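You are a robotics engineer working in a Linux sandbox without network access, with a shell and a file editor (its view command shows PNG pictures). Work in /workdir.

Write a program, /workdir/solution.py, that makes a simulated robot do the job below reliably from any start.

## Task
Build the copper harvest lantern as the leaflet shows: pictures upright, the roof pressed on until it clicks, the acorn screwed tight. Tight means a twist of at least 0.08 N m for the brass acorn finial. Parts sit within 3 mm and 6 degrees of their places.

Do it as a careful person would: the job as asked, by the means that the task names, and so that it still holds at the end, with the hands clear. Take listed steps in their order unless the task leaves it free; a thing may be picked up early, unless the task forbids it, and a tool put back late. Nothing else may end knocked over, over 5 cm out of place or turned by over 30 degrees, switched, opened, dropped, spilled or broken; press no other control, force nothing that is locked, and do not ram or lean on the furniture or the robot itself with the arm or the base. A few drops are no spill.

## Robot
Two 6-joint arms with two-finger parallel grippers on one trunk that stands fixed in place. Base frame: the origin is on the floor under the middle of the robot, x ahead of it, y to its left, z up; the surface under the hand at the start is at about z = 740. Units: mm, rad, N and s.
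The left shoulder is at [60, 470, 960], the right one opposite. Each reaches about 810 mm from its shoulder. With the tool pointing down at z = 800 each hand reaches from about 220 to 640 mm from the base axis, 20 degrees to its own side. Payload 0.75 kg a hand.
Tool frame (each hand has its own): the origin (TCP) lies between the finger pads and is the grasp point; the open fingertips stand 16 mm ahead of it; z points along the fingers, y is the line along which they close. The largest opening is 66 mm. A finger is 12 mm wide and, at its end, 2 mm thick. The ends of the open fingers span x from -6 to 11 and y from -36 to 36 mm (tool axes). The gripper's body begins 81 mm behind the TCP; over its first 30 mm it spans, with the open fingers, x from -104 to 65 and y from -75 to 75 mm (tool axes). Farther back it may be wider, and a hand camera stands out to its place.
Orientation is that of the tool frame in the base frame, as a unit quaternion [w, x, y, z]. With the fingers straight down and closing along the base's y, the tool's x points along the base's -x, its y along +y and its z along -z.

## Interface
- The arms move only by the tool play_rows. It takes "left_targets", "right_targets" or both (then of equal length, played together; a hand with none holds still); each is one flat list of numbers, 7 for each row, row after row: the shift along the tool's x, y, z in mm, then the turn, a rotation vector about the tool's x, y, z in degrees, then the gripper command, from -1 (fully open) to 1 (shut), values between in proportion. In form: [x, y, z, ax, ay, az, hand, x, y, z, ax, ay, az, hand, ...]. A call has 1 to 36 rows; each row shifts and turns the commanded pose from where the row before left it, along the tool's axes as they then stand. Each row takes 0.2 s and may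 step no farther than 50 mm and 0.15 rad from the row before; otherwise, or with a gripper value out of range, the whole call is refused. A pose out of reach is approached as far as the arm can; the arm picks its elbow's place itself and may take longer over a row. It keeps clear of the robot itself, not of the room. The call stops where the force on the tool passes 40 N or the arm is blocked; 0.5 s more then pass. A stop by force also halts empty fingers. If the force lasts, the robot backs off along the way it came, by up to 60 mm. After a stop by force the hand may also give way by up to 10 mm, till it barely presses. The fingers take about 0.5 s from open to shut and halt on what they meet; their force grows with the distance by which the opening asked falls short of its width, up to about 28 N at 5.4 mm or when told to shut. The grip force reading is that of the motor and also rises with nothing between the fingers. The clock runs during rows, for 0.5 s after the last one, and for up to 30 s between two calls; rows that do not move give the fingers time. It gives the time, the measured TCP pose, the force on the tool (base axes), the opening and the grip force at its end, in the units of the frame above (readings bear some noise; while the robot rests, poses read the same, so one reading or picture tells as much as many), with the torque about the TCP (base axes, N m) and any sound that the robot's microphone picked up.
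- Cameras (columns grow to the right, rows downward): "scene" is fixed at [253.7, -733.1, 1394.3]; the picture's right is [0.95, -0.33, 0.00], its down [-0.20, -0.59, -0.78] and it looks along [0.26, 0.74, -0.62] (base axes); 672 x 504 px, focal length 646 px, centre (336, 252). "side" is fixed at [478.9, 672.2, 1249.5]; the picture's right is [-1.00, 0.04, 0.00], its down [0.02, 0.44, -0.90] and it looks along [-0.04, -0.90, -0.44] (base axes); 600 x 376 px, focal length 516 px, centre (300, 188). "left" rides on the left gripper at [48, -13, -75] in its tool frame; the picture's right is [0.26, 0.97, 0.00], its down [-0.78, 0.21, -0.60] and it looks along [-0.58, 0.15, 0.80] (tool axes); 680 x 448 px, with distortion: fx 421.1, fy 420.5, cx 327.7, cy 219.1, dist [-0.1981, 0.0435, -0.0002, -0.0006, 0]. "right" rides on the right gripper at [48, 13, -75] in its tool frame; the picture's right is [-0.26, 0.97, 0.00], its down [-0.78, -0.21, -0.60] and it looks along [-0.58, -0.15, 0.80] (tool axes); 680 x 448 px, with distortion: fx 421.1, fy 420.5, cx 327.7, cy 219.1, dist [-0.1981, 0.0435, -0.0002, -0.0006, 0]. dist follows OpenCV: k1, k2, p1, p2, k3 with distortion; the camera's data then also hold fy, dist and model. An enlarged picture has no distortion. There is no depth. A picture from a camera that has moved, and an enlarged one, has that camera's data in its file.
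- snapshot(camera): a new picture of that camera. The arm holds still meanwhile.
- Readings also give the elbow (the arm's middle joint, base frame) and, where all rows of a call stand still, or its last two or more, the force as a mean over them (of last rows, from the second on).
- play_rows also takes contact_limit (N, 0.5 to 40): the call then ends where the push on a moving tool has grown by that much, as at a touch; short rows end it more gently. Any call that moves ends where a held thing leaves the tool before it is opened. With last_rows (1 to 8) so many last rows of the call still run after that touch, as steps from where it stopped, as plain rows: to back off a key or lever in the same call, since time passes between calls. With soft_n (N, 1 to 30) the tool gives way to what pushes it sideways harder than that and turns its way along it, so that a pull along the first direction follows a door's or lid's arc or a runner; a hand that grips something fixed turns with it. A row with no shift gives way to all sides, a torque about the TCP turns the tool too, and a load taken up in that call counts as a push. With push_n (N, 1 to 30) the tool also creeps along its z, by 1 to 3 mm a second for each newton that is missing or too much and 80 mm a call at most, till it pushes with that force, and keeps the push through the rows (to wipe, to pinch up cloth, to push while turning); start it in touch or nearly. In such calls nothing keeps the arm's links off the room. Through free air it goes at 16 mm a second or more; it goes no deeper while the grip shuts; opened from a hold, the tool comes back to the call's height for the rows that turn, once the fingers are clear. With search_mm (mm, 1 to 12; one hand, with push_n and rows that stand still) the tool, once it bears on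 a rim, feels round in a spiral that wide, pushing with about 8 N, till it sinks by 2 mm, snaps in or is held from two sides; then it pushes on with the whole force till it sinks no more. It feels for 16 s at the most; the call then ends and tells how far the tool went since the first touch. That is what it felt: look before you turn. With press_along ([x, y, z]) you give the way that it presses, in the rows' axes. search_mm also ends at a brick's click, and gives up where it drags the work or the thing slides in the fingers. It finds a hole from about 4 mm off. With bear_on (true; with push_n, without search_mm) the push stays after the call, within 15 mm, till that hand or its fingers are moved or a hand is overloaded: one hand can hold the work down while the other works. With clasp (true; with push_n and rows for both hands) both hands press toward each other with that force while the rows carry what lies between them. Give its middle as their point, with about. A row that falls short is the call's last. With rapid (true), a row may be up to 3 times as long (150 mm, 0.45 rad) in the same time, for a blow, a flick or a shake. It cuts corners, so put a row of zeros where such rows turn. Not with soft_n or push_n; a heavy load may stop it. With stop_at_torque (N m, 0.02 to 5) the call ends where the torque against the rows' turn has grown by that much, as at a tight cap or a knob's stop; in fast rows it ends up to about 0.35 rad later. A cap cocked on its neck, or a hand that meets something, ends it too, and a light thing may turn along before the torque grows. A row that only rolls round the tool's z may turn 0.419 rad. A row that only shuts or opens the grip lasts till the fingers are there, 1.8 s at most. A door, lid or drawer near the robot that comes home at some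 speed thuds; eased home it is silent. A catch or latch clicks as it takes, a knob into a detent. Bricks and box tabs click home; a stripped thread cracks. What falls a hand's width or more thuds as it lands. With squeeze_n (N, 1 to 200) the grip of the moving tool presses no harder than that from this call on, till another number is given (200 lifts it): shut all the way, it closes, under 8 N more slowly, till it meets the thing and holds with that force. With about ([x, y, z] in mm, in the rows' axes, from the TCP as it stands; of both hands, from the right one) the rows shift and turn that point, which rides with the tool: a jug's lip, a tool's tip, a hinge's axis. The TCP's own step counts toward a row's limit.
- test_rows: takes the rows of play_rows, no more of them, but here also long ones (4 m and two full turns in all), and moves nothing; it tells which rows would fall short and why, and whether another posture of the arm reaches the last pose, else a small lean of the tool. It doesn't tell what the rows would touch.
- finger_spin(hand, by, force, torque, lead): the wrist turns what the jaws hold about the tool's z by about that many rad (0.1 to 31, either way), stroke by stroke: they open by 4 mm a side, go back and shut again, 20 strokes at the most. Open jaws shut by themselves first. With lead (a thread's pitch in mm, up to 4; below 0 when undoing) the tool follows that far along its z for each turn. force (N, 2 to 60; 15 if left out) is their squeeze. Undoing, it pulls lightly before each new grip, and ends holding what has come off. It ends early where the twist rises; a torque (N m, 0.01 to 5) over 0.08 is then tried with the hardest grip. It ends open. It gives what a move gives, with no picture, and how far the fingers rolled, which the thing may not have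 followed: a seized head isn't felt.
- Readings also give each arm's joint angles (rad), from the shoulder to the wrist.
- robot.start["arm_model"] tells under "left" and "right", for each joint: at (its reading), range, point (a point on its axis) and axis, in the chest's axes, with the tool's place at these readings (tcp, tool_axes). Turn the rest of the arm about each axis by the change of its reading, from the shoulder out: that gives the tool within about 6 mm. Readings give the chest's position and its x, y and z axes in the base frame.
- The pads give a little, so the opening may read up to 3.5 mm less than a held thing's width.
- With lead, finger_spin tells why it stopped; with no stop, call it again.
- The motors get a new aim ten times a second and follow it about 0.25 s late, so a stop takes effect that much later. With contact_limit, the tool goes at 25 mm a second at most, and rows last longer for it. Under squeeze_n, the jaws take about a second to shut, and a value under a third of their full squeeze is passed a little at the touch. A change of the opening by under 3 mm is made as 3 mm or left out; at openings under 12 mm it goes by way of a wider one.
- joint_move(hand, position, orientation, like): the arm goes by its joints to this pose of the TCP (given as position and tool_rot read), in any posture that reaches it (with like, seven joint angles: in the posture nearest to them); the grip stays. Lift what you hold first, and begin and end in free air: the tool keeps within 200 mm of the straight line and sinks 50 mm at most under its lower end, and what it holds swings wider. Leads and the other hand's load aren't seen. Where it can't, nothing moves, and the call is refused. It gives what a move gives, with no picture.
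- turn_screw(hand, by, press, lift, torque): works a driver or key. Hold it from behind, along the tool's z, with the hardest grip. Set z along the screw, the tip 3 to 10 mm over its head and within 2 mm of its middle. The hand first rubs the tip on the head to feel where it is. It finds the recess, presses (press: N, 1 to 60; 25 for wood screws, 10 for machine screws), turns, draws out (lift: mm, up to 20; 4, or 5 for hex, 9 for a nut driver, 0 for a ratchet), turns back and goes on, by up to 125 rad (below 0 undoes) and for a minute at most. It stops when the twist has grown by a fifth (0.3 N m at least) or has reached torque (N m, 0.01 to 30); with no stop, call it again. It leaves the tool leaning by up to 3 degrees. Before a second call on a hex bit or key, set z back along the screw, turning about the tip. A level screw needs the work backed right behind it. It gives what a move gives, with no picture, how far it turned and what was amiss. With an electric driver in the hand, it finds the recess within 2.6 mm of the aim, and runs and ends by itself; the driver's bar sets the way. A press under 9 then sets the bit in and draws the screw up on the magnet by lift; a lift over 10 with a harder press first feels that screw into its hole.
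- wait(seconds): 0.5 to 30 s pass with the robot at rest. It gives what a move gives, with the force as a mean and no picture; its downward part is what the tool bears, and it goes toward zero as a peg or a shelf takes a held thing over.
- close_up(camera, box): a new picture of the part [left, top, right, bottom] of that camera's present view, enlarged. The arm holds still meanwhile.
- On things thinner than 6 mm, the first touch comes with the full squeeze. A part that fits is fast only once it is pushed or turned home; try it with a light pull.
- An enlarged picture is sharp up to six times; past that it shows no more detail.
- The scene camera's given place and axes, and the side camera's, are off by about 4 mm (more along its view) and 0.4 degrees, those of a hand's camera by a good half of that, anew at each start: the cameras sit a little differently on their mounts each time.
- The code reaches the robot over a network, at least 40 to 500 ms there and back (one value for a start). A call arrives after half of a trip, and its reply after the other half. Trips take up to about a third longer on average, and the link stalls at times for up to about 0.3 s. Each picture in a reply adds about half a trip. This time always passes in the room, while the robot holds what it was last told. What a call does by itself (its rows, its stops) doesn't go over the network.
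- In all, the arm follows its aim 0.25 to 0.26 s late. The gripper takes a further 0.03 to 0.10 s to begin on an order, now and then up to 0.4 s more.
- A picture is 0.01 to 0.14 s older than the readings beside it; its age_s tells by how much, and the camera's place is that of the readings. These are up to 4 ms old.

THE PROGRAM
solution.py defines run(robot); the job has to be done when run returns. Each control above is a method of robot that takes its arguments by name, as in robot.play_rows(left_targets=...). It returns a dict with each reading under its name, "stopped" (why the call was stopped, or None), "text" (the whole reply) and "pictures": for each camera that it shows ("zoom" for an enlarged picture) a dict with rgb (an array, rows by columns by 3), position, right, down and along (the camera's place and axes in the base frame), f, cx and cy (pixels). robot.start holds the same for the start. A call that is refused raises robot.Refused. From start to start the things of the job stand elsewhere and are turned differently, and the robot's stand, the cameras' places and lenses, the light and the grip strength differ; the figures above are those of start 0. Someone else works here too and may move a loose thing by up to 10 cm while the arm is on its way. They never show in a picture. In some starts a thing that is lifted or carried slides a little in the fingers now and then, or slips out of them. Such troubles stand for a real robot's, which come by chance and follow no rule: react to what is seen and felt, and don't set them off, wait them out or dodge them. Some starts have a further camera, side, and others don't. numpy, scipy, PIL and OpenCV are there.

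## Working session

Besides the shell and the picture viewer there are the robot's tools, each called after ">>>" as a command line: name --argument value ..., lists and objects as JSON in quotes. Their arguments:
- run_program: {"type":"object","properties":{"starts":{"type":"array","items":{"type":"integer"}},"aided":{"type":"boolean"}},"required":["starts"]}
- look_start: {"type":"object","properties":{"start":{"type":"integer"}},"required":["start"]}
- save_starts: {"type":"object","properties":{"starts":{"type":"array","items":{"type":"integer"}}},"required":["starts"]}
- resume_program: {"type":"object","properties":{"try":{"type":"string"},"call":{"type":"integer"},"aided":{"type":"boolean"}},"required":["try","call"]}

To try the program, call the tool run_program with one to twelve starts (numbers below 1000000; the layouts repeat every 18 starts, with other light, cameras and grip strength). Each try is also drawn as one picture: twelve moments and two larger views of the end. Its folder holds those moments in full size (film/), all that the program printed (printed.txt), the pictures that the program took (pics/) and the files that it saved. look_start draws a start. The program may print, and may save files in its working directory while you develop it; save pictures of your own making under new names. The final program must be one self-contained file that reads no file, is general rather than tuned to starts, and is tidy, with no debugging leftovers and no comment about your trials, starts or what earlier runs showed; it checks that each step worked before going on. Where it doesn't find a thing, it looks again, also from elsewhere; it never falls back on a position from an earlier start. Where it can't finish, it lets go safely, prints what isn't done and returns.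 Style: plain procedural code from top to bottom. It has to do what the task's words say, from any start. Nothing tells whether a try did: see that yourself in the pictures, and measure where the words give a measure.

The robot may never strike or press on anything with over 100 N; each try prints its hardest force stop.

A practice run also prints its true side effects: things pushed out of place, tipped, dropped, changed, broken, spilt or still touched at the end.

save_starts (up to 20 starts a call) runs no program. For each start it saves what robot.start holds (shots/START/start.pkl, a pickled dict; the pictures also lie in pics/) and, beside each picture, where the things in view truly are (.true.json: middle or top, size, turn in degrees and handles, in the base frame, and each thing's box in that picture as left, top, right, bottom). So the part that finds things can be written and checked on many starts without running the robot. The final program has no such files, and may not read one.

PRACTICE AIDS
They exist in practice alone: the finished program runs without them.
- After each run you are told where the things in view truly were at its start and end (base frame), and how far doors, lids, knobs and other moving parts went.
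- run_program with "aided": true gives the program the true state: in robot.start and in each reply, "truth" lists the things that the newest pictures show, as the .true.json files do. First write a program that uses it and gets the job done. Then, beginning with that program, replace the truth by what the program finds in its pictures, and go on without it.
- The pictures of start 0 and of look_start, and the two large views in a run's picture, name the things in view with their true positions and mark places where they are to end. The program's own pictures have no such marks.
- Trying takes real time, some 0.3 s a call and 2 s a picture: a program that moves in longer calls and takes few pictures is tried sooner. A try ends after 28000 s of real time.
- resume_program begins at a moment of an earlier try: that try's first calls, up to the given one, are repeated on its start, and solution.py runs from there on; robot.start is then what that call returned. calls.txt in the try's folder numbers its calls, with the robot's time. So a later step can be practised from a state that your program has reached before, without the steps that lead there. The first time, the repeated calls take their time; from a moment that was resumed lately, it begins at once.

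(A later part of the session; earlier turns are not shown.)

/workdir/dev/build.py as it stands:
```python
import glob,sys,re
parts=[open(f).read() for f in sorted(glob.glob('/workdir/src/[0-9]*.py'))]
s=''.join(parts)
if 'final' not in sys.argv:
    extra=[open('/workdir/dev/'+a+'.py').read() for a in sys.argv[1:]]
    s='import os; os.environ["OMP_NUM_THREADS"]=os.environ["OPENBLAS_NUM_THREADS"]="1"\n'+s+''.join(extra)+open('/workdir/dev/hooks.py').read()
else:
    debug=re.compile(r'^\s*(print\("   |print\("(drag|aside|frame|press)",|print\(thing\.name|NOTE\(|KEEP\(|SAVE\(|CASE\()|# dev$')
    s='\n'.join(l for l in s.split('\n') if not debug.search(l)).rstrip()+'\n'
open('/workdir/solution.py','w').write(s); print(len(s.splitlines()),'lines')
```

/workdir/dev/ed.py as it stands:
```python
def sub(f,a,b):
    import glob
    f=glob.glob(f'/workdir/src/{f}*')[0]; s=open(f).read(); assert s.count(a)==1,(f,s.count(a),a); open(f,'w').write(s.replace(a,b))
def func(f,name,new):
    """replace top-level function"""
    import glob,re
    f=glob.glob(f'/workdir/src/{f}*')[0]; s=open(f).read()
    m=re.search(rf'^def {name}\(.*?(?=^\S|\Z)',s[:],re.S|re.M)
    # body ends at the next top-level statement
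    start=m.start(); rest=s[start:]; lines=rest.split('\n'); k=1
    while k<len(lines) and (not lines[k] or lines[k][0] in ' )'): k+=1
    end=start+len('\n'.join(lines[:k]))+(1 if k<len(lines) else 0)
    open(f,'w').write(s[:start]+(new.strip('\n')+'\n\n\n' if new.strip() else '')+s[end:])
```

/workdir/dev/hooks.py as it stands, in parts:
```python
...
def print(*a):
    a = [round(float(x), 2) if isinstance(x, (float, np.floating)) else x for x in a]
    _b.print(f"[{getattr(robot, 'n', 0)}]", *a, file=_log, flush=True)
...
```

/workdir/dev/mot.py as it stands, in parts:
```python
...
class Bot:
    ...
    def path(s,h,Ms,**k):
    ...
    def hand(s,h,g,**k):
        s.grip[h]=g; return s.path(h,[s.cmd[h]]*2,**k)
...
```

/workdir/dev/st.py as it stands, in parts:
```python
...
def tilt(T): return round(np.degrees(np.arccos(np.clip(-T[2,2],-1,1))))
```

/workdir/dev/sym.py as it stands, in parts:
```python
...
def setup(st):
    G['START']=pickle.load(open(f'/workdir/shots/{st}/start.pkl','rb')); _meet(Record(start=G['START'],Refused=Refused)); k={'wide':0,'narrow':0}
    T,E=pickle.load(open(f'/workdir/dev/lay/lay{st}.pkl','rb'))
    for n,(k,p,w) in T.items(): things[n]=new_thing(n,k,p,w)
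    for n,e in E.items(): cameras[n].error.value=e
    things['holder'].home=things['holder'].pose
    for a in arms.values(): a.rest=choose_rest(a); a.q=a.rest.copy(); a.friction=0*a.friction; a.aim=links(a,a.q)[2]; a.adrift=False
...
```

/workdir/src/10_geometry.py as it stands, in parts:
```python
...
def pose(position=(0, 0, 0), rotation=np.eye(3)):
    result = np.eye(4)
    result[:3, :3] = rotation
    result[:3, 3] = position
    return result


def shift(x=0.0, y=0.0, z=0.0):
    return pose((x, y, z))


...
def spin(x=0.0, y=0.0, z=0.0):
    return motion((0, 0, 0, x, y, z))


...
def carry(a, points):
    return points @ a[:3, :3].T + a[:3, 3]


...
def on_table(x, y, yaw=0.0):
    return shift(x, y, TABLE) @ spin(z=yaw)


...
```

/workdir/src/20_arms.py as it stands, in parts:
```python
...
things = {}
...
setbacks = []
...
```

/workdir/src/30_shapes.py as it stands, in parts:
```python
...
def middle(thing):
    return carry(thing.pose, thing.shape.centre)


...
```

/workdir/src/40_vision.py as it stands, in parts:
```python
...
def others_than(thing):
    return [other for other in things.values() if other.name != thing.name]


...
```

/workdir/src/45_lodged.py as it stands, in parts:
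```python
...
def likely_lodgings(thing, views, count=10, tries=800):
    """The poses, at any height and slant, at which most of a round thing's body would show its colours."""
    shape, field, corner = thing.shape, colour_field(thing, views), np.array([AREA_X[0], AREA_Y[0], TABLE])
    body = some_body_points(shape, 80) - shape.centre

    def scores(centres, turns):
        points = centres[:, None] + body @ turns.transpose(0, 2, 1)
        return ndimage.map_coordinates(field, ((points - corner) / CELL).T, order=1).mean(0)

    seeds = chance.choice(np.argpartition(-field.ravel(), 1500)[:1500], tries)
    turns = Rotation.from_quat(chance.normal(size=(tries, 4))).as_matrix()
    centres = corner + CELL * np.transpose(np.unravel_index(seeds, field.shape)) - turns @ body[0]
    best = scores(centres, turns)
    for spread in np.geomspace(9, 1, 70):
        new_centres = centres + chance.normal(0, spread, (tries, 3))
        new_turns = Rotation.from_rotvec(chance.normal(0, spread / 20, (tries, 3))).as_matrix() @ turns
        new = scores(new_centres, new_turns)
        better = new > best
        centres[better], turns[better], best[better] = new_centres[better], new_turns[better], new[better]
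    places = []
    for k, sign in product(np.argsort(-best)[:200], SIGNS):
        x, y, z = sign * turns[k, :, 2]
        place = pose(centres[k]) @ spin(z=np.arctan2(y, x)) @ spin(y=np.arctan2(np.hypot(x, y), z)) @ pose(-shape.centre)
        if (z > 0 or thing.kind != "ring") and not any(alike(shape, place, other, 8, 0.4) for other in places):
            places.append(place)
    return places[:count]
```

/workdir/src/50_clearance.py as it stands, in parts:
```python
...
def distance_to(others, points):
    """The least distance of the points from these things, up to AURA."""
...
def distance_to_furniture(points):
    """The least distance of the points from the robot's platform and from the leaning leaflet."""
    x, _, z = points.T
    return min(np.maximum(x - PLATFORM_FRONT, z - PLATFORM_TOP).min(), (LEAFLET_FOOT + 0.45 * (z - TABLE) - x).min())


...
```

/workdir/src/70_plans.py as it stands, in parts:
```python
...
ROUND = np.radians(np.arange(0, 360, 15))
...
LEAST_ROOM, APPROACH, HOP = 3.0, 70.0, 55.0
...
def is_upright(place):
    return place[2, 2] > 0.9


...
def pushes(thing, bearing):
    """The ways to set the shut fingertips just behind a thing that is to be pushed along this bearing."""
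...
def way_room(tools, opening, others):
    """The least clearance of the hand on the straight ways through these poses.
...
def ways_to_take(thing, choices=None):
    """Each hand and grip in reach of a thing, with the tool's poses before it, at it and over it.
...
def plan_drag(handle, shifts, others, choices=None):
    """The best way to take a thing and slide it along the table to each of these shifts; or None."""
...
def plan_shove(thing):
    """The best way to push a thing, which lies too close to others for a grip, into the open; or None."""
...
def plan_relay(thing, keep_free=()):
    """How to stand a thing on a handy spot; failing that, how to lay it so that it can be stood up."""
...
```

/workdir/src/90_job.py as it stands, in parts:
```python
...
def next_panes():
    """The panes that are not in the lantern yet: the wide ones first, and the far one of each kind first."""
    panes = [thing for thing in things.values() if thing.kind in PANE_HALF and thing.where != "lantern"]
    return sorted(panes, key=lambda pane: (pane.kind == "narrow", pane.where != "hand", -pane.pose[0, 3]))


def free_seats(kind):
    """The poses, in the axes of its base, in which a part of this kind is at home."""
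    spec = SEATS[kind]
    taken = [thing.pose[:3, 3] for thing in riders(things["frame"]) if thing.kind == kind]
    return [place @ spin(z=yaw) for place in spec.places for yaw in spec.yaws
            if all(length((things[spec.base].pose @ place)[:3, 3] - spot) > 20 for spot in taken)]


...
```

```bash
cd /workdir && python3 - <<'E'
import sys; sys.path.insert(0,'dev')
from ed import *
sub('45','''        place = pose(centres[k]) @ spin(z=np.arctan2(y, x)) @ spin(y=np.arctan2(np.hypot(x, y), z)) @ pose(-shape.centre)
''','''        slant = spin(z=np.arctan2(y, x)) @ spin(y=np.arctan2(np.hypot(x, y), z))
        place = pose(centres[k]) @ slant @ pose(-shape.centre)
''')
E
tail -c 300 src/45_lodged.py | cat -A | tail -8; sed -n 1,3p runs/034_start101/calls.txt | cut -c1-250; grep -n "push_n" runs/034_start101/calls.txt | cut -c1-250; cat src/30_shapes.py | head -60
```

```text
pin(z=np.arctan2(y, x)) @ spin(y=np.arctan2(np.hypot(x, y), z))$
        place = pose(centres[k]) @ slant @ pose(-shape.centre)$
        if (z > 0 or thing.kind != "ring") and not any(alike(shape, place, other, 8, 0.4) for other in places):$
            places.append(place)$
    return places[:count]$
$
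$
1 6.0 s play_rows
2 7.0 s joint_move
3 14.2 s play_rows
# ---------------------------------------------------------------- shapes

BASE_TOP, COLLAR_TOP, POST_TOP = 16.0, 21.6, 128.0
PANE_HEIGHT, SLOT_FLOOR, SLOTS = 110.0, 8.0, (-57, -19, 19, 57)
PANE_HALF = {"wide": 44.3, "narrow": 32.3}
CHIMNEY_TOP, STUD_TOP = 56.2, 65.0
VOXEL, AURA = 2.0, 40.0


def solid(corners):
    """A convex solid: its face planes, and its edges with the normals on both sides."""
    corners = np.array(corners, float)
    hull = ConvexHull(corners)
    faces = hull.equations
    edges = [(*corners[np.delete(hull.simplices[f], k)], faces[f, :3], faces[g, :3])
             for f, near in enumerate(hull.neighbors) for k, g in enumerate(near)
             if g > f and faces[f, :3] @ faces[g, :3] < 0.99999]
    low, high = corners.min(0), corners.max(0)
    return Record(planes=faces[np.unique(faces.round(4), axis=0, return_index=True)[1]], edges=edges,
                  corners=corners, low=low, high=high, centre=(low + high) / 2, radius=length(high - low) / 2)


def block(xs, ys, zs, chamfer=(0, 0)):
    """A box whose top may be drawn in by a chamfer (inset, height)."""
    levels = ((zs[0], 0), (zs[1] - chamfer[1], 0), (zs[1], chamfer[0]))
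    return solid([(x, y, z) for z, inset in levels
                  for x in (min(xs) + inset, max(xs) - inset) for y in (min(ys) + inset, max(ys) - inset)])


def lathe(profile, sides=40, sector=(0, 2 * np.pi)):
    return solid([(r * np.cos(a), r * np.sin(a), z) for r, z in profile for a in np.linspace(*sector, sides + 1)])


def hoop(profile, sides=28):
    return [lathe(profile, 1, 2 * np.pi * np.array([k, k + 1]) / sides) for k in range(sides)]


def depth(one, points):
    """How far each point lies outside a solid; below zero inside."""
    return (points @ one.planes[:, :3].T + one.planes[:, 3]).max(-1)


def edge_points(solids, spacing=2.5):
    """Points along those edges of the solids that are edges of their union too."""
    rows = []
    for owner, one in enumerate(solids):
        for a, b, first, second in one.edges:
            count = max(1, round(length(b - a) / spacing))
            rows += [(*(a + (b - a) * t), *unit(b - a), *first, *second, length(b - a) / count / spacing, owner)
                     for t in (np.arange(count) + 0.5) / count]
    points, along, first, second, weight, owners = np.split(np.array(rows), [3, 6, 9, 12, 13], axis=1)
    cosine = (first * second).sum(1, keepdims=True)

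    def covered(normal, other, height):
        probes = points + 0.3 * unit(other - cosine * normal) + height * normal
        return np.any([(depth(one, probes) < 0) & (owners[:, 0] != k) for k, one in enumerate(solids)], axis=0)

    past_first, past_second = covered(first, second, -0.1), covered(second, first, -0.1)
    keep = ((covered(first, second, 0.1) | ~past_first) & (covered(second, first, 0.1) | ~past_second)
            & ~(past_first & past_second))
```

```bash
cd /workdir && python3 dev/build.py final && python3 dev/lint.py; grep -n "print(" solution.py; grep -n "#" solution.py | grep -v "^[0-9]*:# ---" | head; python3 - <<'E'
import re
s=open('/workdir/solution.py').read()
print([s[:m.start()].count('\n') for m in re.finditer(r'\n{4,}',s)])
print(re.findall(r'open\(|os\.|import \w+',s))
E
```

```text
2461 lines
unused top: []
meet_robot shadows {'robot'}
attrs never read: []
1542:def footprint(thing):
1569:    gaps = np.dstack([np.min([furniture] + [footprint_gaps(thing, footprint(other)) for other in fixed], axis=0)]
1570:                     + [footprint_gaps(thing, footprint(other)) for other in movable])
1596:    return thinned((footprint(thing) + steps[:, None]).reshape(-1, 2), 12)
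1619:        costs += np.clip(70 - footprint_gaps(frame, footprint(other)), 0, 40) / 30
1653:    home = footprint(moved(things["holder"], things["holder"].home))
1654:    crowd = [(footprint(other), 120 if other.shape.high[2] > 60 else 60) for other in others_than(thing)]
2011:    costs = np.maximum(0, 140 - footprint_gaps(frame, footprint(thing))) / 10 + length(SPOTS - here[:2, 3]) / 100
2157:        if length(ground[:, None] - footprint(thing)).min() < 20:
2431:            print(f"Trouble: {trouble}.")
2459:        print(f"Giving up: {trouble}.")
2461:    print("Not done: " + "; ".join(name for name, _ in to_do) + "." if to_do else "The lantern is built.")
[]
['import suppress', 'import product', 'import SimpleNamespace', 'import cv2', 'import numpy', 'import ndimage', 'import ConvexHull', 'import Rotation']
```

```bash
cd /workdir && cp solution.py keep/final_041.py && rm -rf keep/src_041 && cp -r src keep/src_041 && md5sum solution.py && ls runs | sed 's/.*start//' | sort -n | uniq | tr '\n' ' '; df -h /workdir | tail -1
```

```text
5032de41dd8d7efe4f89208fc63cffd4  solution.py
0 1 2 3 4 5 6 7 8 9 10 11 12 13 14 15 16 17 19 20 22 24 25 26 27 28 29 33 34 35 36 37 38 39 40 41 42 43 44 45 46 47 48 49 50 51 52 53 54 56 57 58 59 63 100 101 102 103 104 105 106 107 108 109 114 116 /dev/vda        252G   15G   67G  18% /
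```

>>> run_program --starts '[120,121,122,123,124,125,126,127,128,129,130,131]'

```text
start 120: the program ran to its end; ended at 1277 s after 744 calls; force stops 0; side effects: none; picture: runs/041_start120/film.png
truly, at the start (base frame, mm): copper lantern frame middle [252.0, 204.0, 804.0], turned -33.0 degrees; slim flameless candle middle [456.0, 231.0, 787.0], turned -135.0 degrees; red berry ring middle [601.0, 304.0, 746.0], turned 2.0 degrees; wide pumpkin pane middle [448.0, 12.0, 803.0], turned -93.0 degrees; wide pumpkin pane middle [372.0, 15.0, 803.0], turned -93.0 degrees; narrow leaf pane middle [410.0, 13.0, 803.0], turned -93.0 degrees; narrow leaf pane middle [334.0, 17.0, 803.0], turned -93.0 degrees; copper lantern roof middle [369.0, 450.0, 772.0], turned -173.0 degrees; brass acorn finial middle [596.0, 72.0, 752.0], turned 97.0 degrees; pane holder middle [393.0, 14.0, 752.0], turned -93.0 degrees
truly, at the end (base frame, mm): copper lantern frame middle [288.0, 197.0, 804.0], turned -47.0 degrees; slim flameless candle middle [288.0, 197.0, 803.0], turned 179.0 degrees; red berry ring middle [287.0, 197.0, 768.0], turned -170.0 degrees; wide pumpkin pane middle [261.0, 173.0, 811.0], turned 133.0 degrees; wide pumpkin pane middle [314.0, 222.0, 811.0], turned -47.0 degrees; narrow leaf pane middle [255.0, 233.0, 811.0], turned 43.0 degrees; narrow leaf pane middle [321.0, 162.0, 811.0], turned -137.0 degrees; copper lantern roof middle [288.0, 197.0, 894.0], turned 133.0 degrees; brass acorn finial middle [288.0, 197.0, 936.0], turned -143.0 degrees
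The lantern is built.

start 121: the program ran to its end; ended at 1288 s after 864 calls; force stops 0; side effects: none; picture: runs/041_start121/film.png
truly, at the start (base frame, mm): copper lantern frame middle [563.0, 38.0, 804.0], turned -13.0 degrees; slim flameless candle middle [284.0, 20.0, 787.0], turned -95.0 degrees; red berry ring middle [432.0, 227.0, 746.0], turned 146.0 degrees; wide pumpkin pane middle [471.0, -188.0, 803.0], turned -79.0 degrees; wide pumpkin pane middle [397.0, -203.0, 803.0], turned -79.0 degrees; narrow leaf pane middle [434.0, -195.0, 803.0], turned -79.0 degrees; narrow leaf pane middle [359.0, -210.0, 803.0], turned -79.0 degrees; copper lantern roof middle [589.0, 267.0, 772.0], turned -148.0 degrees; brass acorn finial middle [390.0, 94.0, 752.0], turned 94.0 degrees; pane holder middle [417.0, -198.0, 752.0], turned -79.0 degrees
truly, at the end (base frame, mm): copper lantern frame middle [301.0, -25.0, 804.0], turned -33.0 degrees; slim flameless candle middle [301.0, -25.0, 803.0], turned 53.0 degrees; red berry ring middle [300.0, -26.0, 768.0], turned -94.0 degrees; wide pumpkin pane middle [281.0, -55.0, 811.0], turned 147.0 degrees; wide pumpkin pane middle [320.0, 5.0, 811.0], turned 147.0 degrees; narrow leaf pane middle [260.0, 1.0, 811.0], turned 57.0 degrees; narrow leaf pane middle [341.0, -51.0, 811.0], turned 57.0 degrees; copper lantern roof middle [301.0, -25.0, 894.0], turned 147.0 degrees; brass acorn finial middle [301.0, -25.0, 936.0], turned -127.0 degrees
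The lantern is built.

start 122: the program ran to its end; ended at 1221 s after 832 calls; force stops 0; side effects: none; picture: runs/041_start122/film.png
truly, at the start (base frame, mm): copper lantern frame middle [313.0, -72.0, 804.0], turned 141.0 degrees; slim flameless candle middle [633.0, 304.0, 787.0], turned -134.0 degrees; red berry ring middle [492.0, 293.0, 746.0], turned 152.0 degrees; wide pumpkin pane middle [558.0, -236.0, 803.0], turned -119.0 degrees; wide pumpkin pane middle [492.0, -200.0, 803.0], turned -119.0 degrees; narrow leaf pane middle [525.0, -218.0, 803.0], turned -119.0 degrees; narrow leaf pane middle [458.0, -181.0, 803.0], turned -119.0 degrees; copper lantern roof middle [514.0, 91.0, 772.0], turned -142.0 degrees; brass acorn finial middle [407.0, 154.0, 752.0], turned -147.0 degrees; pane holder middle [510.0, -210.0, 752.0], turned -119.0 degrees
truly, at the end (base frame, mm): copper lantern frame middle [302.0, -25.0, 804.0], turned 125.0 degrees; slim flameless candle middle [302.0, -25.0, 803.0], turned 174.0 degrees; red berry ring middle [301.0, -26.0, 768.0], turned 61.0 degrees; wide pumpkin pane middle [273.0, -46.0, 811.0], turned 125.0 degrees; wide pumpkin pane middle [331.0, -5.0, 811.0], turned 125.0 degrees; narrow leaf pane middle [274.0, 14.0, 811.0], turned -145.0 degrees; narrow leaf pane middle [330.0, -65.0, 811.0], turned -145.0 degrees; copper lantern roof middle [302.0, -25.0, 894.0], turned 125.0 degrees; brass acorn finial middle [302.0, -25.0, 936.0], turned -33.0 degrees
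The lantern is built.

start 123: the program ran to its end; ended at 1674 s after 872 calls; force stops 0; side effects: none; picture: runs/041_start123/film.png
truly, at the start (base frame, mm): copper lantern frame middle [583.0, 141.0, 804.0], turned -63.0 degrees; slim flameless candle middle [460.0, 178.0, 787.0], turned -43.0 degrees; red berry ring middle [315.0, 242.0, 746.0], turned -48.0 degrees; wide pumpkin pane middle [546.0, -70.0, 803.0], turned -58.0 degrees; wide pumpkin pane middle [482.0, -110.0, 803.0], turned -58.0 degrees; narrow leaf pane middle [514.0, -90.0, 803.0], turned -58.0 degrees; narrow leaf pane middle [450.0, -130.0, 803.0], turned -58.0 degrees; copper lantern roof middle [404.0, 444.0, 772.0], turned 108.0 degrees; brass acorn finial middle [319.0, 63.0, 752.0], turned -121.0 degrees; pane holder middle [500.0, -99.0, 752.0], turned -58.0 degrees
truly, at the end (base frame, mm): copper lantern frame middle [293.0, -13.0, 804.0], turned -72.0 degrees; slim flameless candle middle [293.0, -14.0, 803.0], turned -116.0 degrees; red berry ring middle [293.0, -15.0, 768.0], turned -80.0 degrees; wide pumpkin pane middle [259.0, -24.0, 811.0], turned 108.0 degrees; wide pumpkin pane middle [328.0, -2.0, 811.0], turned -72.0 degrees; narrow leaf pane middle [308.0, -59.0, 811.0], turned 18.0 degrees; narrow leaf pane middle [278.0, 32.0, 811.0], turned 18.0 degrees; copper lantern roof middle [293.0, -13.0, 894.0], turned 108.0 degrees; brass acorn finial middle [293.0, -13.0, 936.0], turned 19.0 degrees
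The lantern is built.

start 124: the program ran to its end; ended at 1185 s after 658 calls; force stops 0; side effects: none; picture: runs/041_start124/film.png
truly, at the start (base frame, mm): copper lantern frame middle [518.0, 60.0, 804.0], turned -113.0 degrees; slim flameless candle middle [279.0, -70.0, 787.0], turned 122.0 degrees; red berry ring middle [284.0, 6.0, 746.0], turned -7.0 degrees; wide pumpkin pane middle [600.0, -169.0, 803.0], turned -99.0 degrees; wide pumpkin pane middle [525.0, -157.0, 803.0], turned -99.0 degrees; narrow leaf pane middle [562.0, -163.0, 803.0], turned -99.0 degrees; narrow leaf pane middle [487.0, -151.0, 803.0], turned -99.0 degrees; copper lantern roof middle [349.0, 205.0, 772.0], turned -161.0 degrees; brass acorn finial middle [299.0, -139.0, 752.0], turned -115.0 degrees; pane holder middle [546.0, -160.0, 752.0], turned -99.0 degrees
truly, at the end (base frame, mm): copper lantern frame middle [281.0, -25.0, 804.0], turned -113.0 degrees; slim flameless candle middle [281.0, -25.0, 803.0], turned -174.0 degrees; red berry ring middle [281.0, -26.0, 768.0], turned 167.0 degrees; wide pumpkin pane middle [248.0, -11.0, 811.0], turned -113.0 degrees; wide pumpkin pane middle [314.0, -38.0, 811.0], turned -113.0 degrees; narrow leaf pane middle [262.0, -69.0, 811.0], turned 157.0 degrees; narrow leaf pane middle [299.0, 19.0, 811.0], turned 157.0 degrees; copper lantern roof middle [281.0, -25.0, 894.0], turned 67.0 degrees; brass acorn finial middle [236.0, -124.0, 752.0], turned 101.0 degrees
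Trouble: a move was stopped: stopped in row 5 (right hand): the held thing left the tool; the commanded pose is now the measured one.
Trouble: no hand can move the acorn.
Trouble: no hand can move the acorn.
Trouble: no hand can move the acorn.
Trouble: no hand can move the acorn.
Trouble: no hand can move the acorn.
Trouble: no hand can move the acorn.
Trouble: no hand can move the acorn.
Giving up: no hand can move the acorn.
Not done: screw the acorn on tight.

start 125: the program ran to its end; ended at 1568 s after 1068 calls; force stops 0; side effects: none; picture: runs/041_start125/film.png
truly, at the start (base frame, mm): copper lantern frame middle [409.0, 48.0, 804.0], turned -67.0 degrees; slim flameless candle middle [581.0, -10.0, 787.0], turned 112.0 degrees; red berry ring middle [357.0, 366.0, 746.0], turned -91.0 degrees; wide pumpkin pane middle [636.0, -117.0, 803.0], turned -67.0 degrees; wide pumpkin pane middle [565.0, -146.0, 803.0], turned -67.0 degrees; narrow leaf pane middle [600.0, -131.0, 803.0], turned -67.0 degrees; narrow leaf pane middle [530.0, -160.0, 803.0], turned -67.0 degrees; copper lantern roof middle [593.0, 282.0, 772.0], turned -39.0 degrees; brass acorn finial middle [596.0, 115.0, 752.0], turned -169.0 degrees
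truly, at the end (base frame, mm): copper lantern frame middle [298.0, -17.0, 804.0], turned -107.0 degrees; slim flameless candle middle [298.0, -17.0, 803.0], turned -167.0 degrees; red berry ring middle [298.0, -17.0, 768.0], turned 53.0 degrees; wide pumpkin pane middle [263.0, -7.0, 811.0], turned 73.0 degrees; wide pumpkin pane middle [332.0, -27.0, 811.0], turned -107.0 degrees; narrow leaf pane middle [284.0, -63.0, 811.0], turned -17.0 degrees; narrow leaf pane middle [312.0, 29.0, 811.0], turned 163.0 degrees; copper lantern roof middle [298.0, -17.0, 894.0], turned -107.0 degrees; brass acorn finial middle [298.0, -17.0, 936.0], turned -77.0 degrees
Trouble: the ring has left the fingers.
The lantern is built.

start 126: the program ran to its end; ended at 1274 s after 829 calls; force stops 0; side effects: none; picture: runs/041_start126/film.png
truly, at the start (base frame, mm): copper lantern frame middle [433.0, -64.0, 804.0], turned -108.0 degrees; slim flameless candle middle [303.0, -191.0, 787.0], turned 74.0 degrees; red berry ring middle [483.0, 68.0, 746.0], turned 41.0 degrees; wide pumpkin pane middle [543.0, -274.0, 803.0], turned -110.0 degrees; wide pumpkin pane middle [471.0, -248.0, 803.0], turned -110.0 degrees; narrow leaf pane middle [507.0, -261.0, 803.0], turned -110.0 degrees; narrow leaf pane middle [436.0, -234.0, 803.0], turned -110.0 degrees; copper lantern roof middle [625.0, 83.0, 772.0], turned -98.0 degrees; brass acorn finial middle [638.0, -207.0, 752.0], turned 47.0 degrees; pane holder middle [491.0, -255.0, 752.0], turned -110.0 degrees
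truly, at the end (base frame, mm): copper lantern frame middle [309.0, -31.0, 804.0], turned -126.0 degrees; slim flameless candle middle [309.0, -31.0, 803.0], turned -174.0 degrees; red berry ring middle [310.0, -31.0, 768.0], turned -83.0 degrees; wide pumpkin pane middle [338.0, -52.0, 811.0], turned 54.0 degrees; wide pumpkin pane middle [280.0, -10.0, 811.0], turned -126.0 degrees; narrow leaf pane middle [281.0, -70.0, 811.0], turned -36.0 degrees; narrow leaf pane middle [338.0, 7.0, 811.0], turned -36.0 degrees; copper lantern roof middle [309.0, -31.0, 894.0], turned -126.0 degrees; brass acorn finial middle [309.0, -31.0, 936.0], turned -126.0 degrees
The lantern is built.

start 127: the program ran to its end; ended at 1291 s after 872 calls; force stops 0; side effects: none; picture: runs/041_start127/film.png
truly, at the start (base frame, mm): copper lantern frame middle [458.0, 52.0, 804.0], turned -42.0 degrees; slim flameless candle middle [276.0, 93.0, 787.0], turned -42.0 degrees; red berry ring middle [551.0, 213.0, 746.0], turned 6.0 degrees; wide pumpkin pane middle [588.0, -102.0, 803.0], turned -81.0 degrees; wide pumpkin pane middle [513.0, -113.0, 803.0], turned -81.0 degrees; narrow leaf pane middle [550.0, -107.0, 803.0], turned -81.0 degrees; narrow leaf pane middle [475.0, -119.0, 803.0], turned -81.0 degrees; copper lantern roof middle [536.0, 405.0, 772.0], turned -162.0 degrees; brass acorn finial middle [579.0, 22.0, 752.0], turned 39.0 degrees; pane holder middle [534.0, -110.0, 752.0], turned -81.0 degrees
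truly, at the end (base frame, mm): copper lantern frame middle [300.0, -15.0, 804.0], turned -48.0 degrees; slim flameless candle middle [300.0, -14.0, 803.0], turned -26.0 degrees; red berry ring middle [300.0, -15.0, 768.0], turned -147.0 degrees; wide pumpkin pane middle [274.0, -39.0, 811.0], turned 132.0 degrees; wide pumpkin pane middle [327.0, 9.0, 811.0], turned -48.0 degrees; narrow leaf pane middle [332.0, -51.0, 811.0], turned 42.0 degrees; narrow leaf pane middle [268.0, 21.0, 811.0], turned 42.0 degrees; copper lantern roof middle [300.0, -15.0, 894.0], turned 132.0 degrees; brass acorn finial middle [300.0, -15.0, 936.0], turned -30.0 degrees
The lantern is built.

start 128: the program ran to its end; ended at 1642 s after 978 calls; force stops 0; side effects: none; picture: runs/041_start128/film.png
truly, at the start (base frame, mm): copper lantern frame middle [476.0, 32.0, 804.0], turned 67.0 degrees; slim flameless candle middle [333.0, 217.0, 787.0], turned -83.0 degrees; red berry ring middle [333.0, -15.0, 746.0], turned -74.0 degrees; wide pumpkin pane middle [471.0, -141.0, 803.0], turned -97.0 degrees; wide pumpkin pane middle [396.0, -133.0, 803.0], turned -97.0 degrees; narrow leaf pane middle [433.0, -137.0, 803.0], turned -97.0 degrees; narrow leaf pane middle [358.0, -128.0, 803.0], turned -97.0 degrees; copper lantern roof middle [485.0, 267.0, 772.0], turned 151.0 degrees; brass acorn finial middle [574.0, -119.0, 752.0], turned 55.0 degrees; pane holder middle [417.0, -135.0, 752.0], turned -97.0 degrees
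truly, at the end (base frame, mm): copper lantern frame middle [289.0, -37.0, 804.0], turned 56.0 degrees; slim flameless candle middle [289.0, -37.0, 803.0], turned -58.0 degrees; red berry ring middle [288.0, -38.0, 768.0], turned -103.0 degrees; wide pumpkin pane middle [319.0, -57.0, 811.0], turned 56.0 degrees; wide pumpkin pane middle [259.0, -16.0, 811.0], turned -124.0 degrees; narrow leaf pane middle [261.0, -76.0, 811.0], turned -34.0 degrees; narrow leaf pane middle [315.0, 3.0, 811.0], turned -34.0 degrees; copper lantern roof middle [289.0, -37.0, 894.0], turned 55.0 degrees; brass acorn finial middle [289.0, -37.0, 936.0], turned 16.0 degrees
Trouble: a move was stopped: stopped in row 6 (left hand): the held thing left the tool; the commanded pose is now the measured one.
The lantern is built.

start 129: the program ran to its end; ended at 1965 s after 1027 calls; force stops 0; side effects: none; picture: runs/041_start129/film.png
truly, at the start (base frame, mm): copper lantern frame middle [329.0, 78.0, 804.0], turned 114.0 degrees; slim flameless candle middle [545.0, -132.0, 787.0], turned 30.0 degrees; red berry ring middle [403.0, -146.0, 746.0], turned -143.0 degrees; wide pumpkin pane middle [606.0, -299.0, 803.0], turned -99.0 degrees; wide pumpkin pane middle [531.0, -288.0, 803.0], turned -99.0 degrees; narrow leaf pane middle [568.0, -293.0, 803.0], turned -99.0 degrees; narrow leaf pane middle [493.0, -282.0, 803.0], turned -99.0 degrees; copper lantern roof middle [556.0, 107.0, 772.0], turned -75.0 degrees; brass acorn finial middle [464.0, -45.0, 752.0], turned -86.0 degrees; pane holder middle [551.0, -291.0, 752.0], turned -99.0 degrees; lantern leaflet middle [758.0, -168.0, 873.0], turned -88.0 degrees
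truly, at the end (base frame, mm): copper lantern frame middle [291.0, -10.0, 804.0], turned 100.0 degrees; slim flameless candle middle [291.0, -10.0, 803.0], turned 60.0 degrees; red berry ring middle [291.0, -11.0, 768.0], turned 78.0 degrees; wide pumpkin pane middle [256.0, -17.0, 811.0], turned 100.0 degrees; wide pumpkin pane middle [327.0, -3.0, 811.0], turned -80.0 degrees; narrow leaf pane middle [301.0, -57.0, 811.0], turned 10.0 degrees; narrow leaf pane middle [282.0, 37.0, 811.0], turned 10.0 degrees; copper lantern roof middle [291.0, -10.0, 894.0], turned -79.0 degrees; brass acorn finial middle [291.0, -10.0, 936.0], turned -48.0 degrees
Trouble: a move was stopped: stopped in row 5 (right hand): the held thing left the tool; the commanded pose is now the measured one.
Trouble: the right hand cannot reach that far.
Trouble: a move was stopped: stopped in row 6 (left hand): the held thing left the tool; the commanded pose is now the measured one.
The lantern is built.

start 130: the program ran to its end; ended at 1270 s after 829 calls; force stops 0; side effects: none; picture: runs/041_start130/film.png
truly, at the start (base frame, mm): copper lantern frame middle [586.0, -120.0, 804.0], turned 34.0 degrees; slim flameless candle middle [446.0, -115.0, 787.0], turned -41.0 degrees; red berry ring middle [356.0, 189.0, 746.0], turned -36.0 degrees; wide pumpkin pane middle [579.0, -284.0, 803.0], turned -74.0 degrees; wide pumpkin pane middle [506.0, -304.0, 803.0], turned -74.0 degrees; narrow leaf pane middle [542.0, -294.0, 803.0], turned -74.0 degrees; narrow leaf pane middle [469.0, -315.0, 803.0], turned -74.0 degrees; copper lantern roof middle [541.0, 175.0, 772.0], turned 152.0 degrees; brass acorn finial middle [418.0, 7.0, 752.0], turned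 -177.0 degrees; pane holder middle [526.0, -299.0, 752.0], turned -74.0 degrees
truly, at the end (base frame, mm): copper lantern frame middle [294.0, -40.0, 804.0], turned 20.0 degrees; slim flameless candle middle [294.0, -40.0, 803.0], turned -19.0 degrees; red berry ring middle [294.0, -40.0, 768.0], turned 43.0 degrees; wide pumpkin pane middle [281.0, -6.0, 811.0], turned 20.0 degrees; wide pumpkin pane middle [305.0, -74.0, 811.0], turned 20.0 degrees; narrow leaf pane middle [248.0, -56.0, 811.0], turned -70.0 degrees; narrow leaf pane middle [339.0, -24.0, 811.0], turned -70.0 degrees; copper lantern roof middle [294.0, -40.0, 894.0], turned -160.0 degrees; brass acorn finial middle [294.0, -40.0, 936.0], turned 137.0 degrees
The lantern is built.

start 131: the program ran to its end; ended at 1436 s after 930 calls; force stops 2, the hardest at 46 N; side effects: none; picture: runs/041_start131/film.png
truly, at the start (base frame, mm): copper lantern frame middle [407.0, 41.0, 804.0], turned -132.0 degrees; slim flameless candle middle [601.0, -100.0, 787.0], turned 83.0 degrees; red berry ring middle [374.0, 259.0, 746.0], turned -169.0 degrees; wide pumpkin pane middle [448.0, -189.0, 803.0], turned -115.0 degrees; wide pumpkin pane middle [379.0, -157.0, 803.0], turned -115.0 degrees; narrow leaf pane middle [413.0, -173.0, 803.0], turned -115.0 degrees; narrow leaf pane middle [344.0, -141.0, 803.0], turned -115.0 degrees; copper lantern roof middle [608.0, 277.0, 772.0], turned 67.0 degrees; brass acorn finial middle [576.0, 42.0, 752.0], turned -139.0 degrees; pane holder middle [398.0, -166.0, 752.0], turned -115.0 degrees
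truly, at the end (base frame, mm): copper lantern frame middle [321.0, 3.0, 804.0], turned -144.0 degrees; slim flameless candle middle [321.0, 3.0, 803.0], turned 12.0 degrees; red berry ring middle [323.0, 2.0, 768.0], turned -92.0 degrees; wide pumpkin pane middle [343.0, -26.0, 811.0], turned -144.0 degrees; wide pumpkin pane middle [300.0, 32.0, 811.0], turned -144.0 degrees; narrow leaf pane middle [283.0, -25.0, 811.0], turned -54.0 degrees; narrow leaf pane middle [360.0, 31.0, 811.0], turned 126.0 degrees; copper lantern roof middle [321.0, 3.0, 894.0], turned 36.0 degrees; brass acorn finial middle [321.0, 3.0, 936.0], turned -161.0 degrees
Trouble: the ring is not where it was.
The lantern is built.
```

View /workdir/runs/041_start124/film.png

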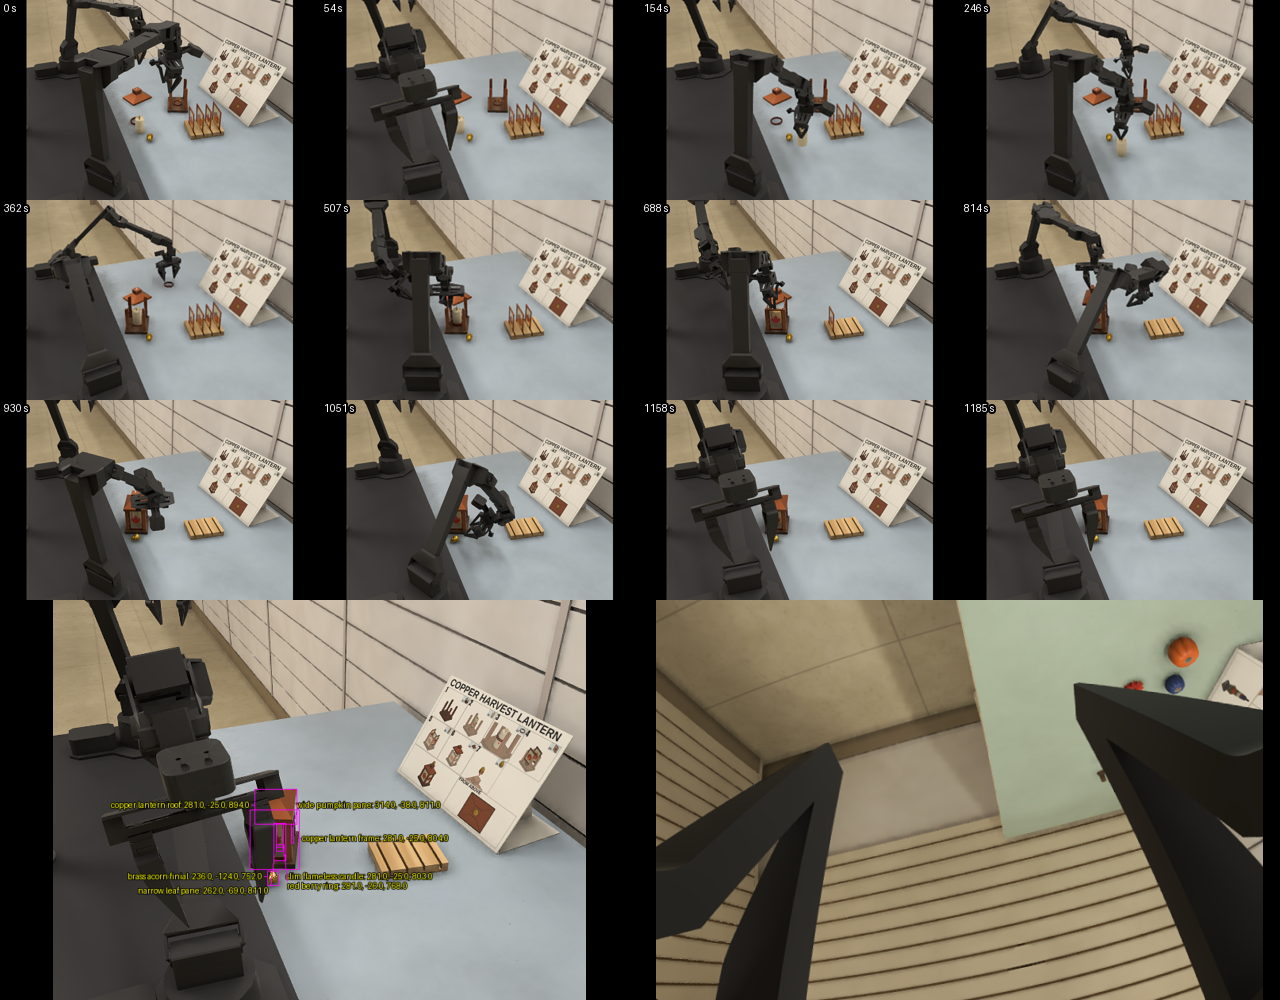

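View /workdir/runs/041_start131/film.png

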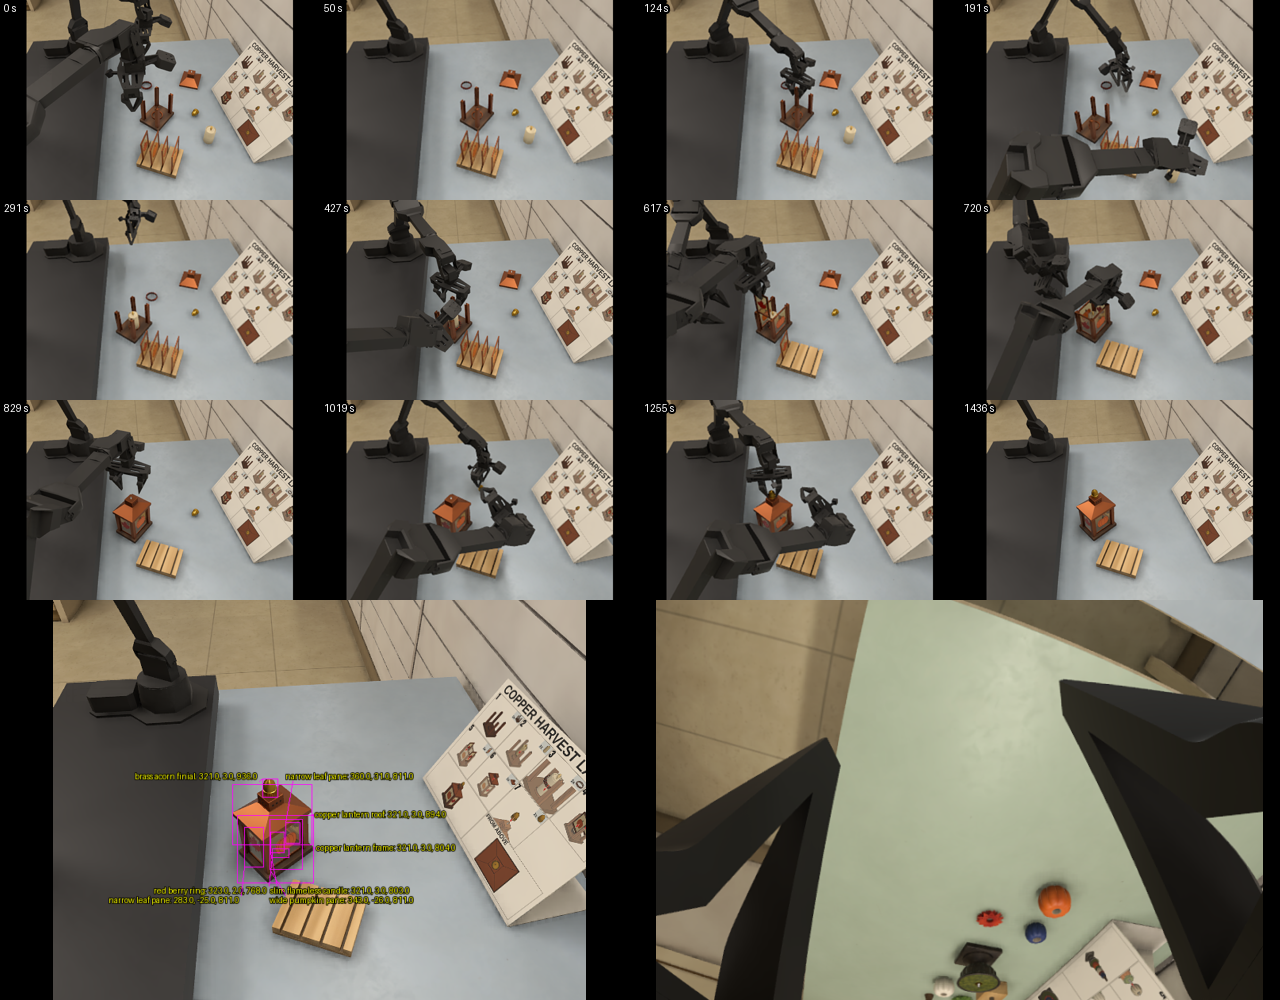

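```bash
cd /workdir; ls runs/041_start131 runs/041_start131/film; wc -l runs/041_start131/calls.txt; cat runs/041_start131/printed.txt
```

```text
runs/041_start131:
calls.txt
film
film.png
pics
printed.txt
solution.py

runs/041_start131/film:
00_0s.png
01_50s.png
02_124s.png
03_191s.png
04_291s.png
05_427s.png
06_617s.png
07_720s.png
08_829s.png
09_1019s.png
10_1255s.png
11_1436s.png
930 runs/041_start131/calls.txt
Trouble: the ring is not where it was.
The lantern is built.
```

```bash
cd /workdir && python3 - <<'E'
rows=[l.split() for l in open('runs/041_start131/calls.txt')]
last=0; out=[]
for r in rows:
    t=float(r[1])
    if 735<t<850: out.append(f"{r[0]}:{r[3][:4]}{t-last:.1f}"+(' '+' '.join(r[4:]) if r[4:] else ''))
    last=t
print(' '.join(out))
print([r for r in rows if len(r)>4][:5])
E
grep -h "   push" runs/03[379]_*/log.txt runs/040*/log.txt | awk '{print $3}' | sort | uniq -c; grep -h -A3 "   push 24" runs/03[379]_*/log.txt | grep push | cut -c1-170 | head -14
```

```text
492:play7.3 493:play4.7 494:play5.3 495:snap0.2 496:clos0.2 497:clos0.2 498:clos0.2 499:play1.4 500:play1.8 501:snap0.1 502:clos0.3 503:clos0.2 504:clos0.2 505:play2.6 506:play1.3 507:play1.2 508:play1.3 509:play1.2 510:play1.3 511:play1.2 512:play1.3 513:wait1.1 514:play1.8 515:play1.9 516:play4.0 517:clos0.1 518:clos0.2 519:clos0.2 520:clos0.2 521:play4.1 522:play1.2 523:play1.3 524:play1.2 525:play1.3 526:play1.2 527:clos0.1 528:clos0.2 529:clos0.3 530:clos0.2 531:play3.0 532:play1.5 533:play1.2 534:play1.3 535:wait1.1 536:play1.9 537:play1.4 538:play1.3 539:clos0.1 540:clos0.2 541:clos0.2 542:clos0.3 543:play7.6 544:play3.5 545:snap0.1 546:clos0.2 547:clos0.2 548:play2.3 549:play1.3 550:play1.8 551:play2.3 552:play2.2 553:play2.2 554:play1.9 555:play1.6 556:play1.5 557:snap0.1 558:clos0.2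 559:clos0.3 560:snap0.7 561:snap0.3 562:play12.4 563:play7.9
[]
     28 10
     28 17
     28 24
[447]    push 24 [-2.38  0.5   1.28 -0.25 -2.65 -0.02] [-1.2 -3.  26.5] ['heard: snap']
[592]    push 24 [-2.36  0.17  1.01 -0.16 -2.6  -0.03] [-2.1 -3.3 27.6] ['heard: snap']
[514]    push 24 [-2.59  0.4   0.66  0.22 -2.95 -0.  ] [-2.4 -1.4 25.3] ['heard: snap']
[614]    push 24 [-1.93  0.13  1.1  -0.38 -2.6  -0.  ] [-1.1 -1.9 27.6] ['heard: snap']
[657]    push 24 [-0.63 -0.92  0.87  0.3  -2.67 -0.04] [-2.  -1.6 27.1] ['heard: snap']
[570]    push 24 [-3.25 -0.42  0.86  0.34 -2.71 -0.11] [-2.4 -4.6 27.4] ['heard: snap']
[583]    push 24 [-3.76 -1.06 -0.05  0.17 -2.78  0.03] [-2.7 -3.3 28.2] ['heard: snap']
[624]    push 24 [-0.95 -0.11  0.8   0.42 -2.73  0.15] [-0.3 -1.9 26.7] ['heard: snap']
[504]    push 24 [-2.62 -0.12  1.02 -0.33 -2.62 -0.01] [-1.  -3.7 26.6] ['heard: snap']
[492]    push 24 [-2.7   0.44  1.23  0.04 -2.3  -0.16] [-1.7 -3.  26.7] ['heard: snap']
[511]    push 24 [-2.09  0.67  1.41  0.06 -2.34 -0.2 ] [-3.  -6.  26.1] ['heard: snap']
[618]    push 24 [-4.41  0.45  0.42 -0.13 -2.83  0.07] [-2.1 -3.  27.3] ['heard: snap']
[672]    push 24 [-1.91  0.59  1.11 -0.34 -2.53  0.06] [-2.9 -3.8 26.1] ['heard: snap']
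[574]    push 24 [-2.98  1.46  1.17 -0.34 -2.38 -0.08] [-1.2 -3.  27.7] ['heard: snap']
```

```bash
cd /workdir && cat > dev/off2.py <<'E'
"""acorn lying round the finished lantern: which spots can be recovered"""
import sys; sys.path.insert(0,'/workdir/dev')
from sym import *
def scene(st,x,y,yaw):
    setup(st); f=things['frame']; f.pose=on_table(x,y,np.radians(yaw)); f.home=f.pose
    for t in [things['candle'],things['ring'],*next_panes(),things['roof']]:
        seat=free_seats(t.kind)[0]; t.pose=f.pose@seat; t.where='lantern'
    return things['acorn']
def lay(a,x,y,yaw):
    p=on_table(0,0,np.radians(yaw))@next(r for r in a.shape.rests if not is_upright(r)); c=carry(p,a.shape.centre)
    a.pose=shift(x-c[0],y-c[1])@p; a.where='table'
if __name__=='__main__':
    a=scene(16,281,-25,-113)
    for n in (0,3):
      setbacks[:]=[0]*n
      for yaw in (11,56,101,146,191,281):
        lay(a,236,-124,yaw); t=time.time(); r=plan_relay(a); t1=time.time(); s=plan_shove(a)
        print(n,yaw,a.pose[:3,2],'relay',r and round(r.cost,1),'shove',s and (round(s.cost,1),s.shifts[0].round(),tilt(s.take)),f'{t1-t:.1f} {time.time()-t1:.1f}s',flush=True)
E
python3 dev/off2.py
```

```text
0 11 [ 0.97  0.19 -0.12] relay None shove None 1.5 0.1s
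0 56 [ 0.56  0.82 -0.12] relay None shove None 1.4 0.1s
0 101 [-0.19  0.97 -0.12] relay 15.5 shove None 9.0 0.1s
0 146 [-0.82  0.56 -0.12] relay 13.0 shove None 9.2 0.1s
0 191 [-0.97 -0.19 -0.12] relay None shove None 1.6 0.1s
0 281 [ 0.19 -0.97 -0.12] relay 15.6 shove None 12.0 0.1s
3 11 [ 0.97  0.19 -0.12] relay 29.1 shove None 2.4 0.1s
3 56 [ 0.56  0.82 -0.12] relay None shove None 1.5 0.1s
3 101 [-0.19  0.97 -0.12] relay 19.8 shove None 8.2 0.1s
3 146 [-0.82  0.56 -0.12] relay 14.5 shove None 8.4 0.1s
3 191 [-0.97 -0.19 -0.12] relay None shove None 1.6 0.1s
3 281 [ 0.19 -0.97 -0.12] relay 15.6 shove None 6.3 0.1s
```

```bash
cd /workdir && python3 - <<'E'
import sys; sys.path.insert(0,'dev')
from ed import *
func('70','plan_shove','''
def plan_shove(thing):
    """The best way to push a thing, which lies too close to others for a grip, into the open; or None.

    In the open there is room around the thing itself and, higher up, for a hand.
    """
    def rooms_along(points, ahead):
        return np.array([min(30, distance_to(others, moved_points), distance_to_furniture(moved_points))
                         for moved_points in points + ways[:, None, None] * ahead])

    others, skin, ways = others_than(thing), carry(thing.pose, thing.shape.skin), np.arange(0, 170, 10)
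    around, plans = np.array([carry(on_table(*middle(thing)[:2], yaw), (60, 0, 90)) for yaw in ROUND]), []
    for bearing in ROUND:
        ahead = spin(z=bearing)[:3, 0]
        rooms = rooms_along(skin, ahead)
        barred = np.minimum.accumulate(rooms) < min(rooms[0], 0) - 3
        rooms += np.maximum(-10, rooms_along(around, ahead)) / 2
        costs = np.where(barred, np.inf, ways / 40 - rooms / 3)
        k = costs.argmin()
        if rooms[k] > rooms[0] + 8:
            plan = plan_drag(thing, [(ways[k] + 4) * ahead], others, list(pushes(thing, bearing)))
            plans += [] if plan is None else [(plan.cost + costs[k], plan)]
    return min(plans, key=lambda one: one[0])[1] if plans else None
''')
E
cat > dev/off3.py <<'E'
import sys; sys.path.insert(0,'/workdir/dev')
from off2 import *
st,x0,y0,yaw0=eval(sys.argv[1]); a=scene(st,x0,y0,yaw0); r=np.random.default_rng(0)
def can_grip(t): return any(way_room([w.near,w.take,shift(z=20)@w.take,w.above],w.grip.opening,others_than(t))>=LEAST_ROOM for w in ways_to_take(t))
setbacks[:]=[0]*int(sys.argv[2]); T=0
for x in range(410,190,-30):
    row=''
    for y in range(y0+165,y0-180,-30):
        lay(a,x,y,r.uniform(0,360))
        if distance_to(others_than(a),carry(a.pose,a.shape.skin))<1: row+=' #'; continue
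        if can_grip(a): row+=' .'; continue
        t=time.time(); s=plan_shove(a); T=max(T,time.time()-t); row+=' s' if s else ' X'
    print(x,row,flush=True)
print(T)
E
(timeout 560 python3 dev/off3.py 16,281,-25,-113 3 > /tmp/a.txt & timeout 560 python3 dev/off3.py 5,300,-15,-144 3 > /tmp/b.txt; wait); paste /tmp/a.txt /tmp/b.txt; grep -n "field" src/30_shapes.py
```

```text
410  . . . . . . . . . . . .	410  . . . . . . . . . # # #
380  . . . . . . . . . . . .	380  . . . . s # # . # # # #
350  . . . . # # s . . . . .	350  . . . . # # # # # # # #
320  . . . . # # # # # . . .	320  . . . # # # # # . # # #
290  . . . # # # # # # . . .	290  . . . # # # # # # . . .
260  . . . # # # # # s s . .	260  . . . . # # # # # s . .
230  . . . X # # # # s . . .	230  . . . X X # # # X . . .
200  . X X X X X # X X X X X	200  . X X X X X X X X X X X
9.092923164367676	8.706326246261597
71:    """A thing's shape: edges to match, a field of distances, and points in its body and on its skin.
83:    field = ndimage.distance_transform_edt(~full, VOXEL) - ndimage.distance_transform_edt(full, VOXEL) + VOXEL * full
87:                  corner=corner, field=field.astype(np.float32), skin=thinned(skin, 6), body=grid[full])
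```

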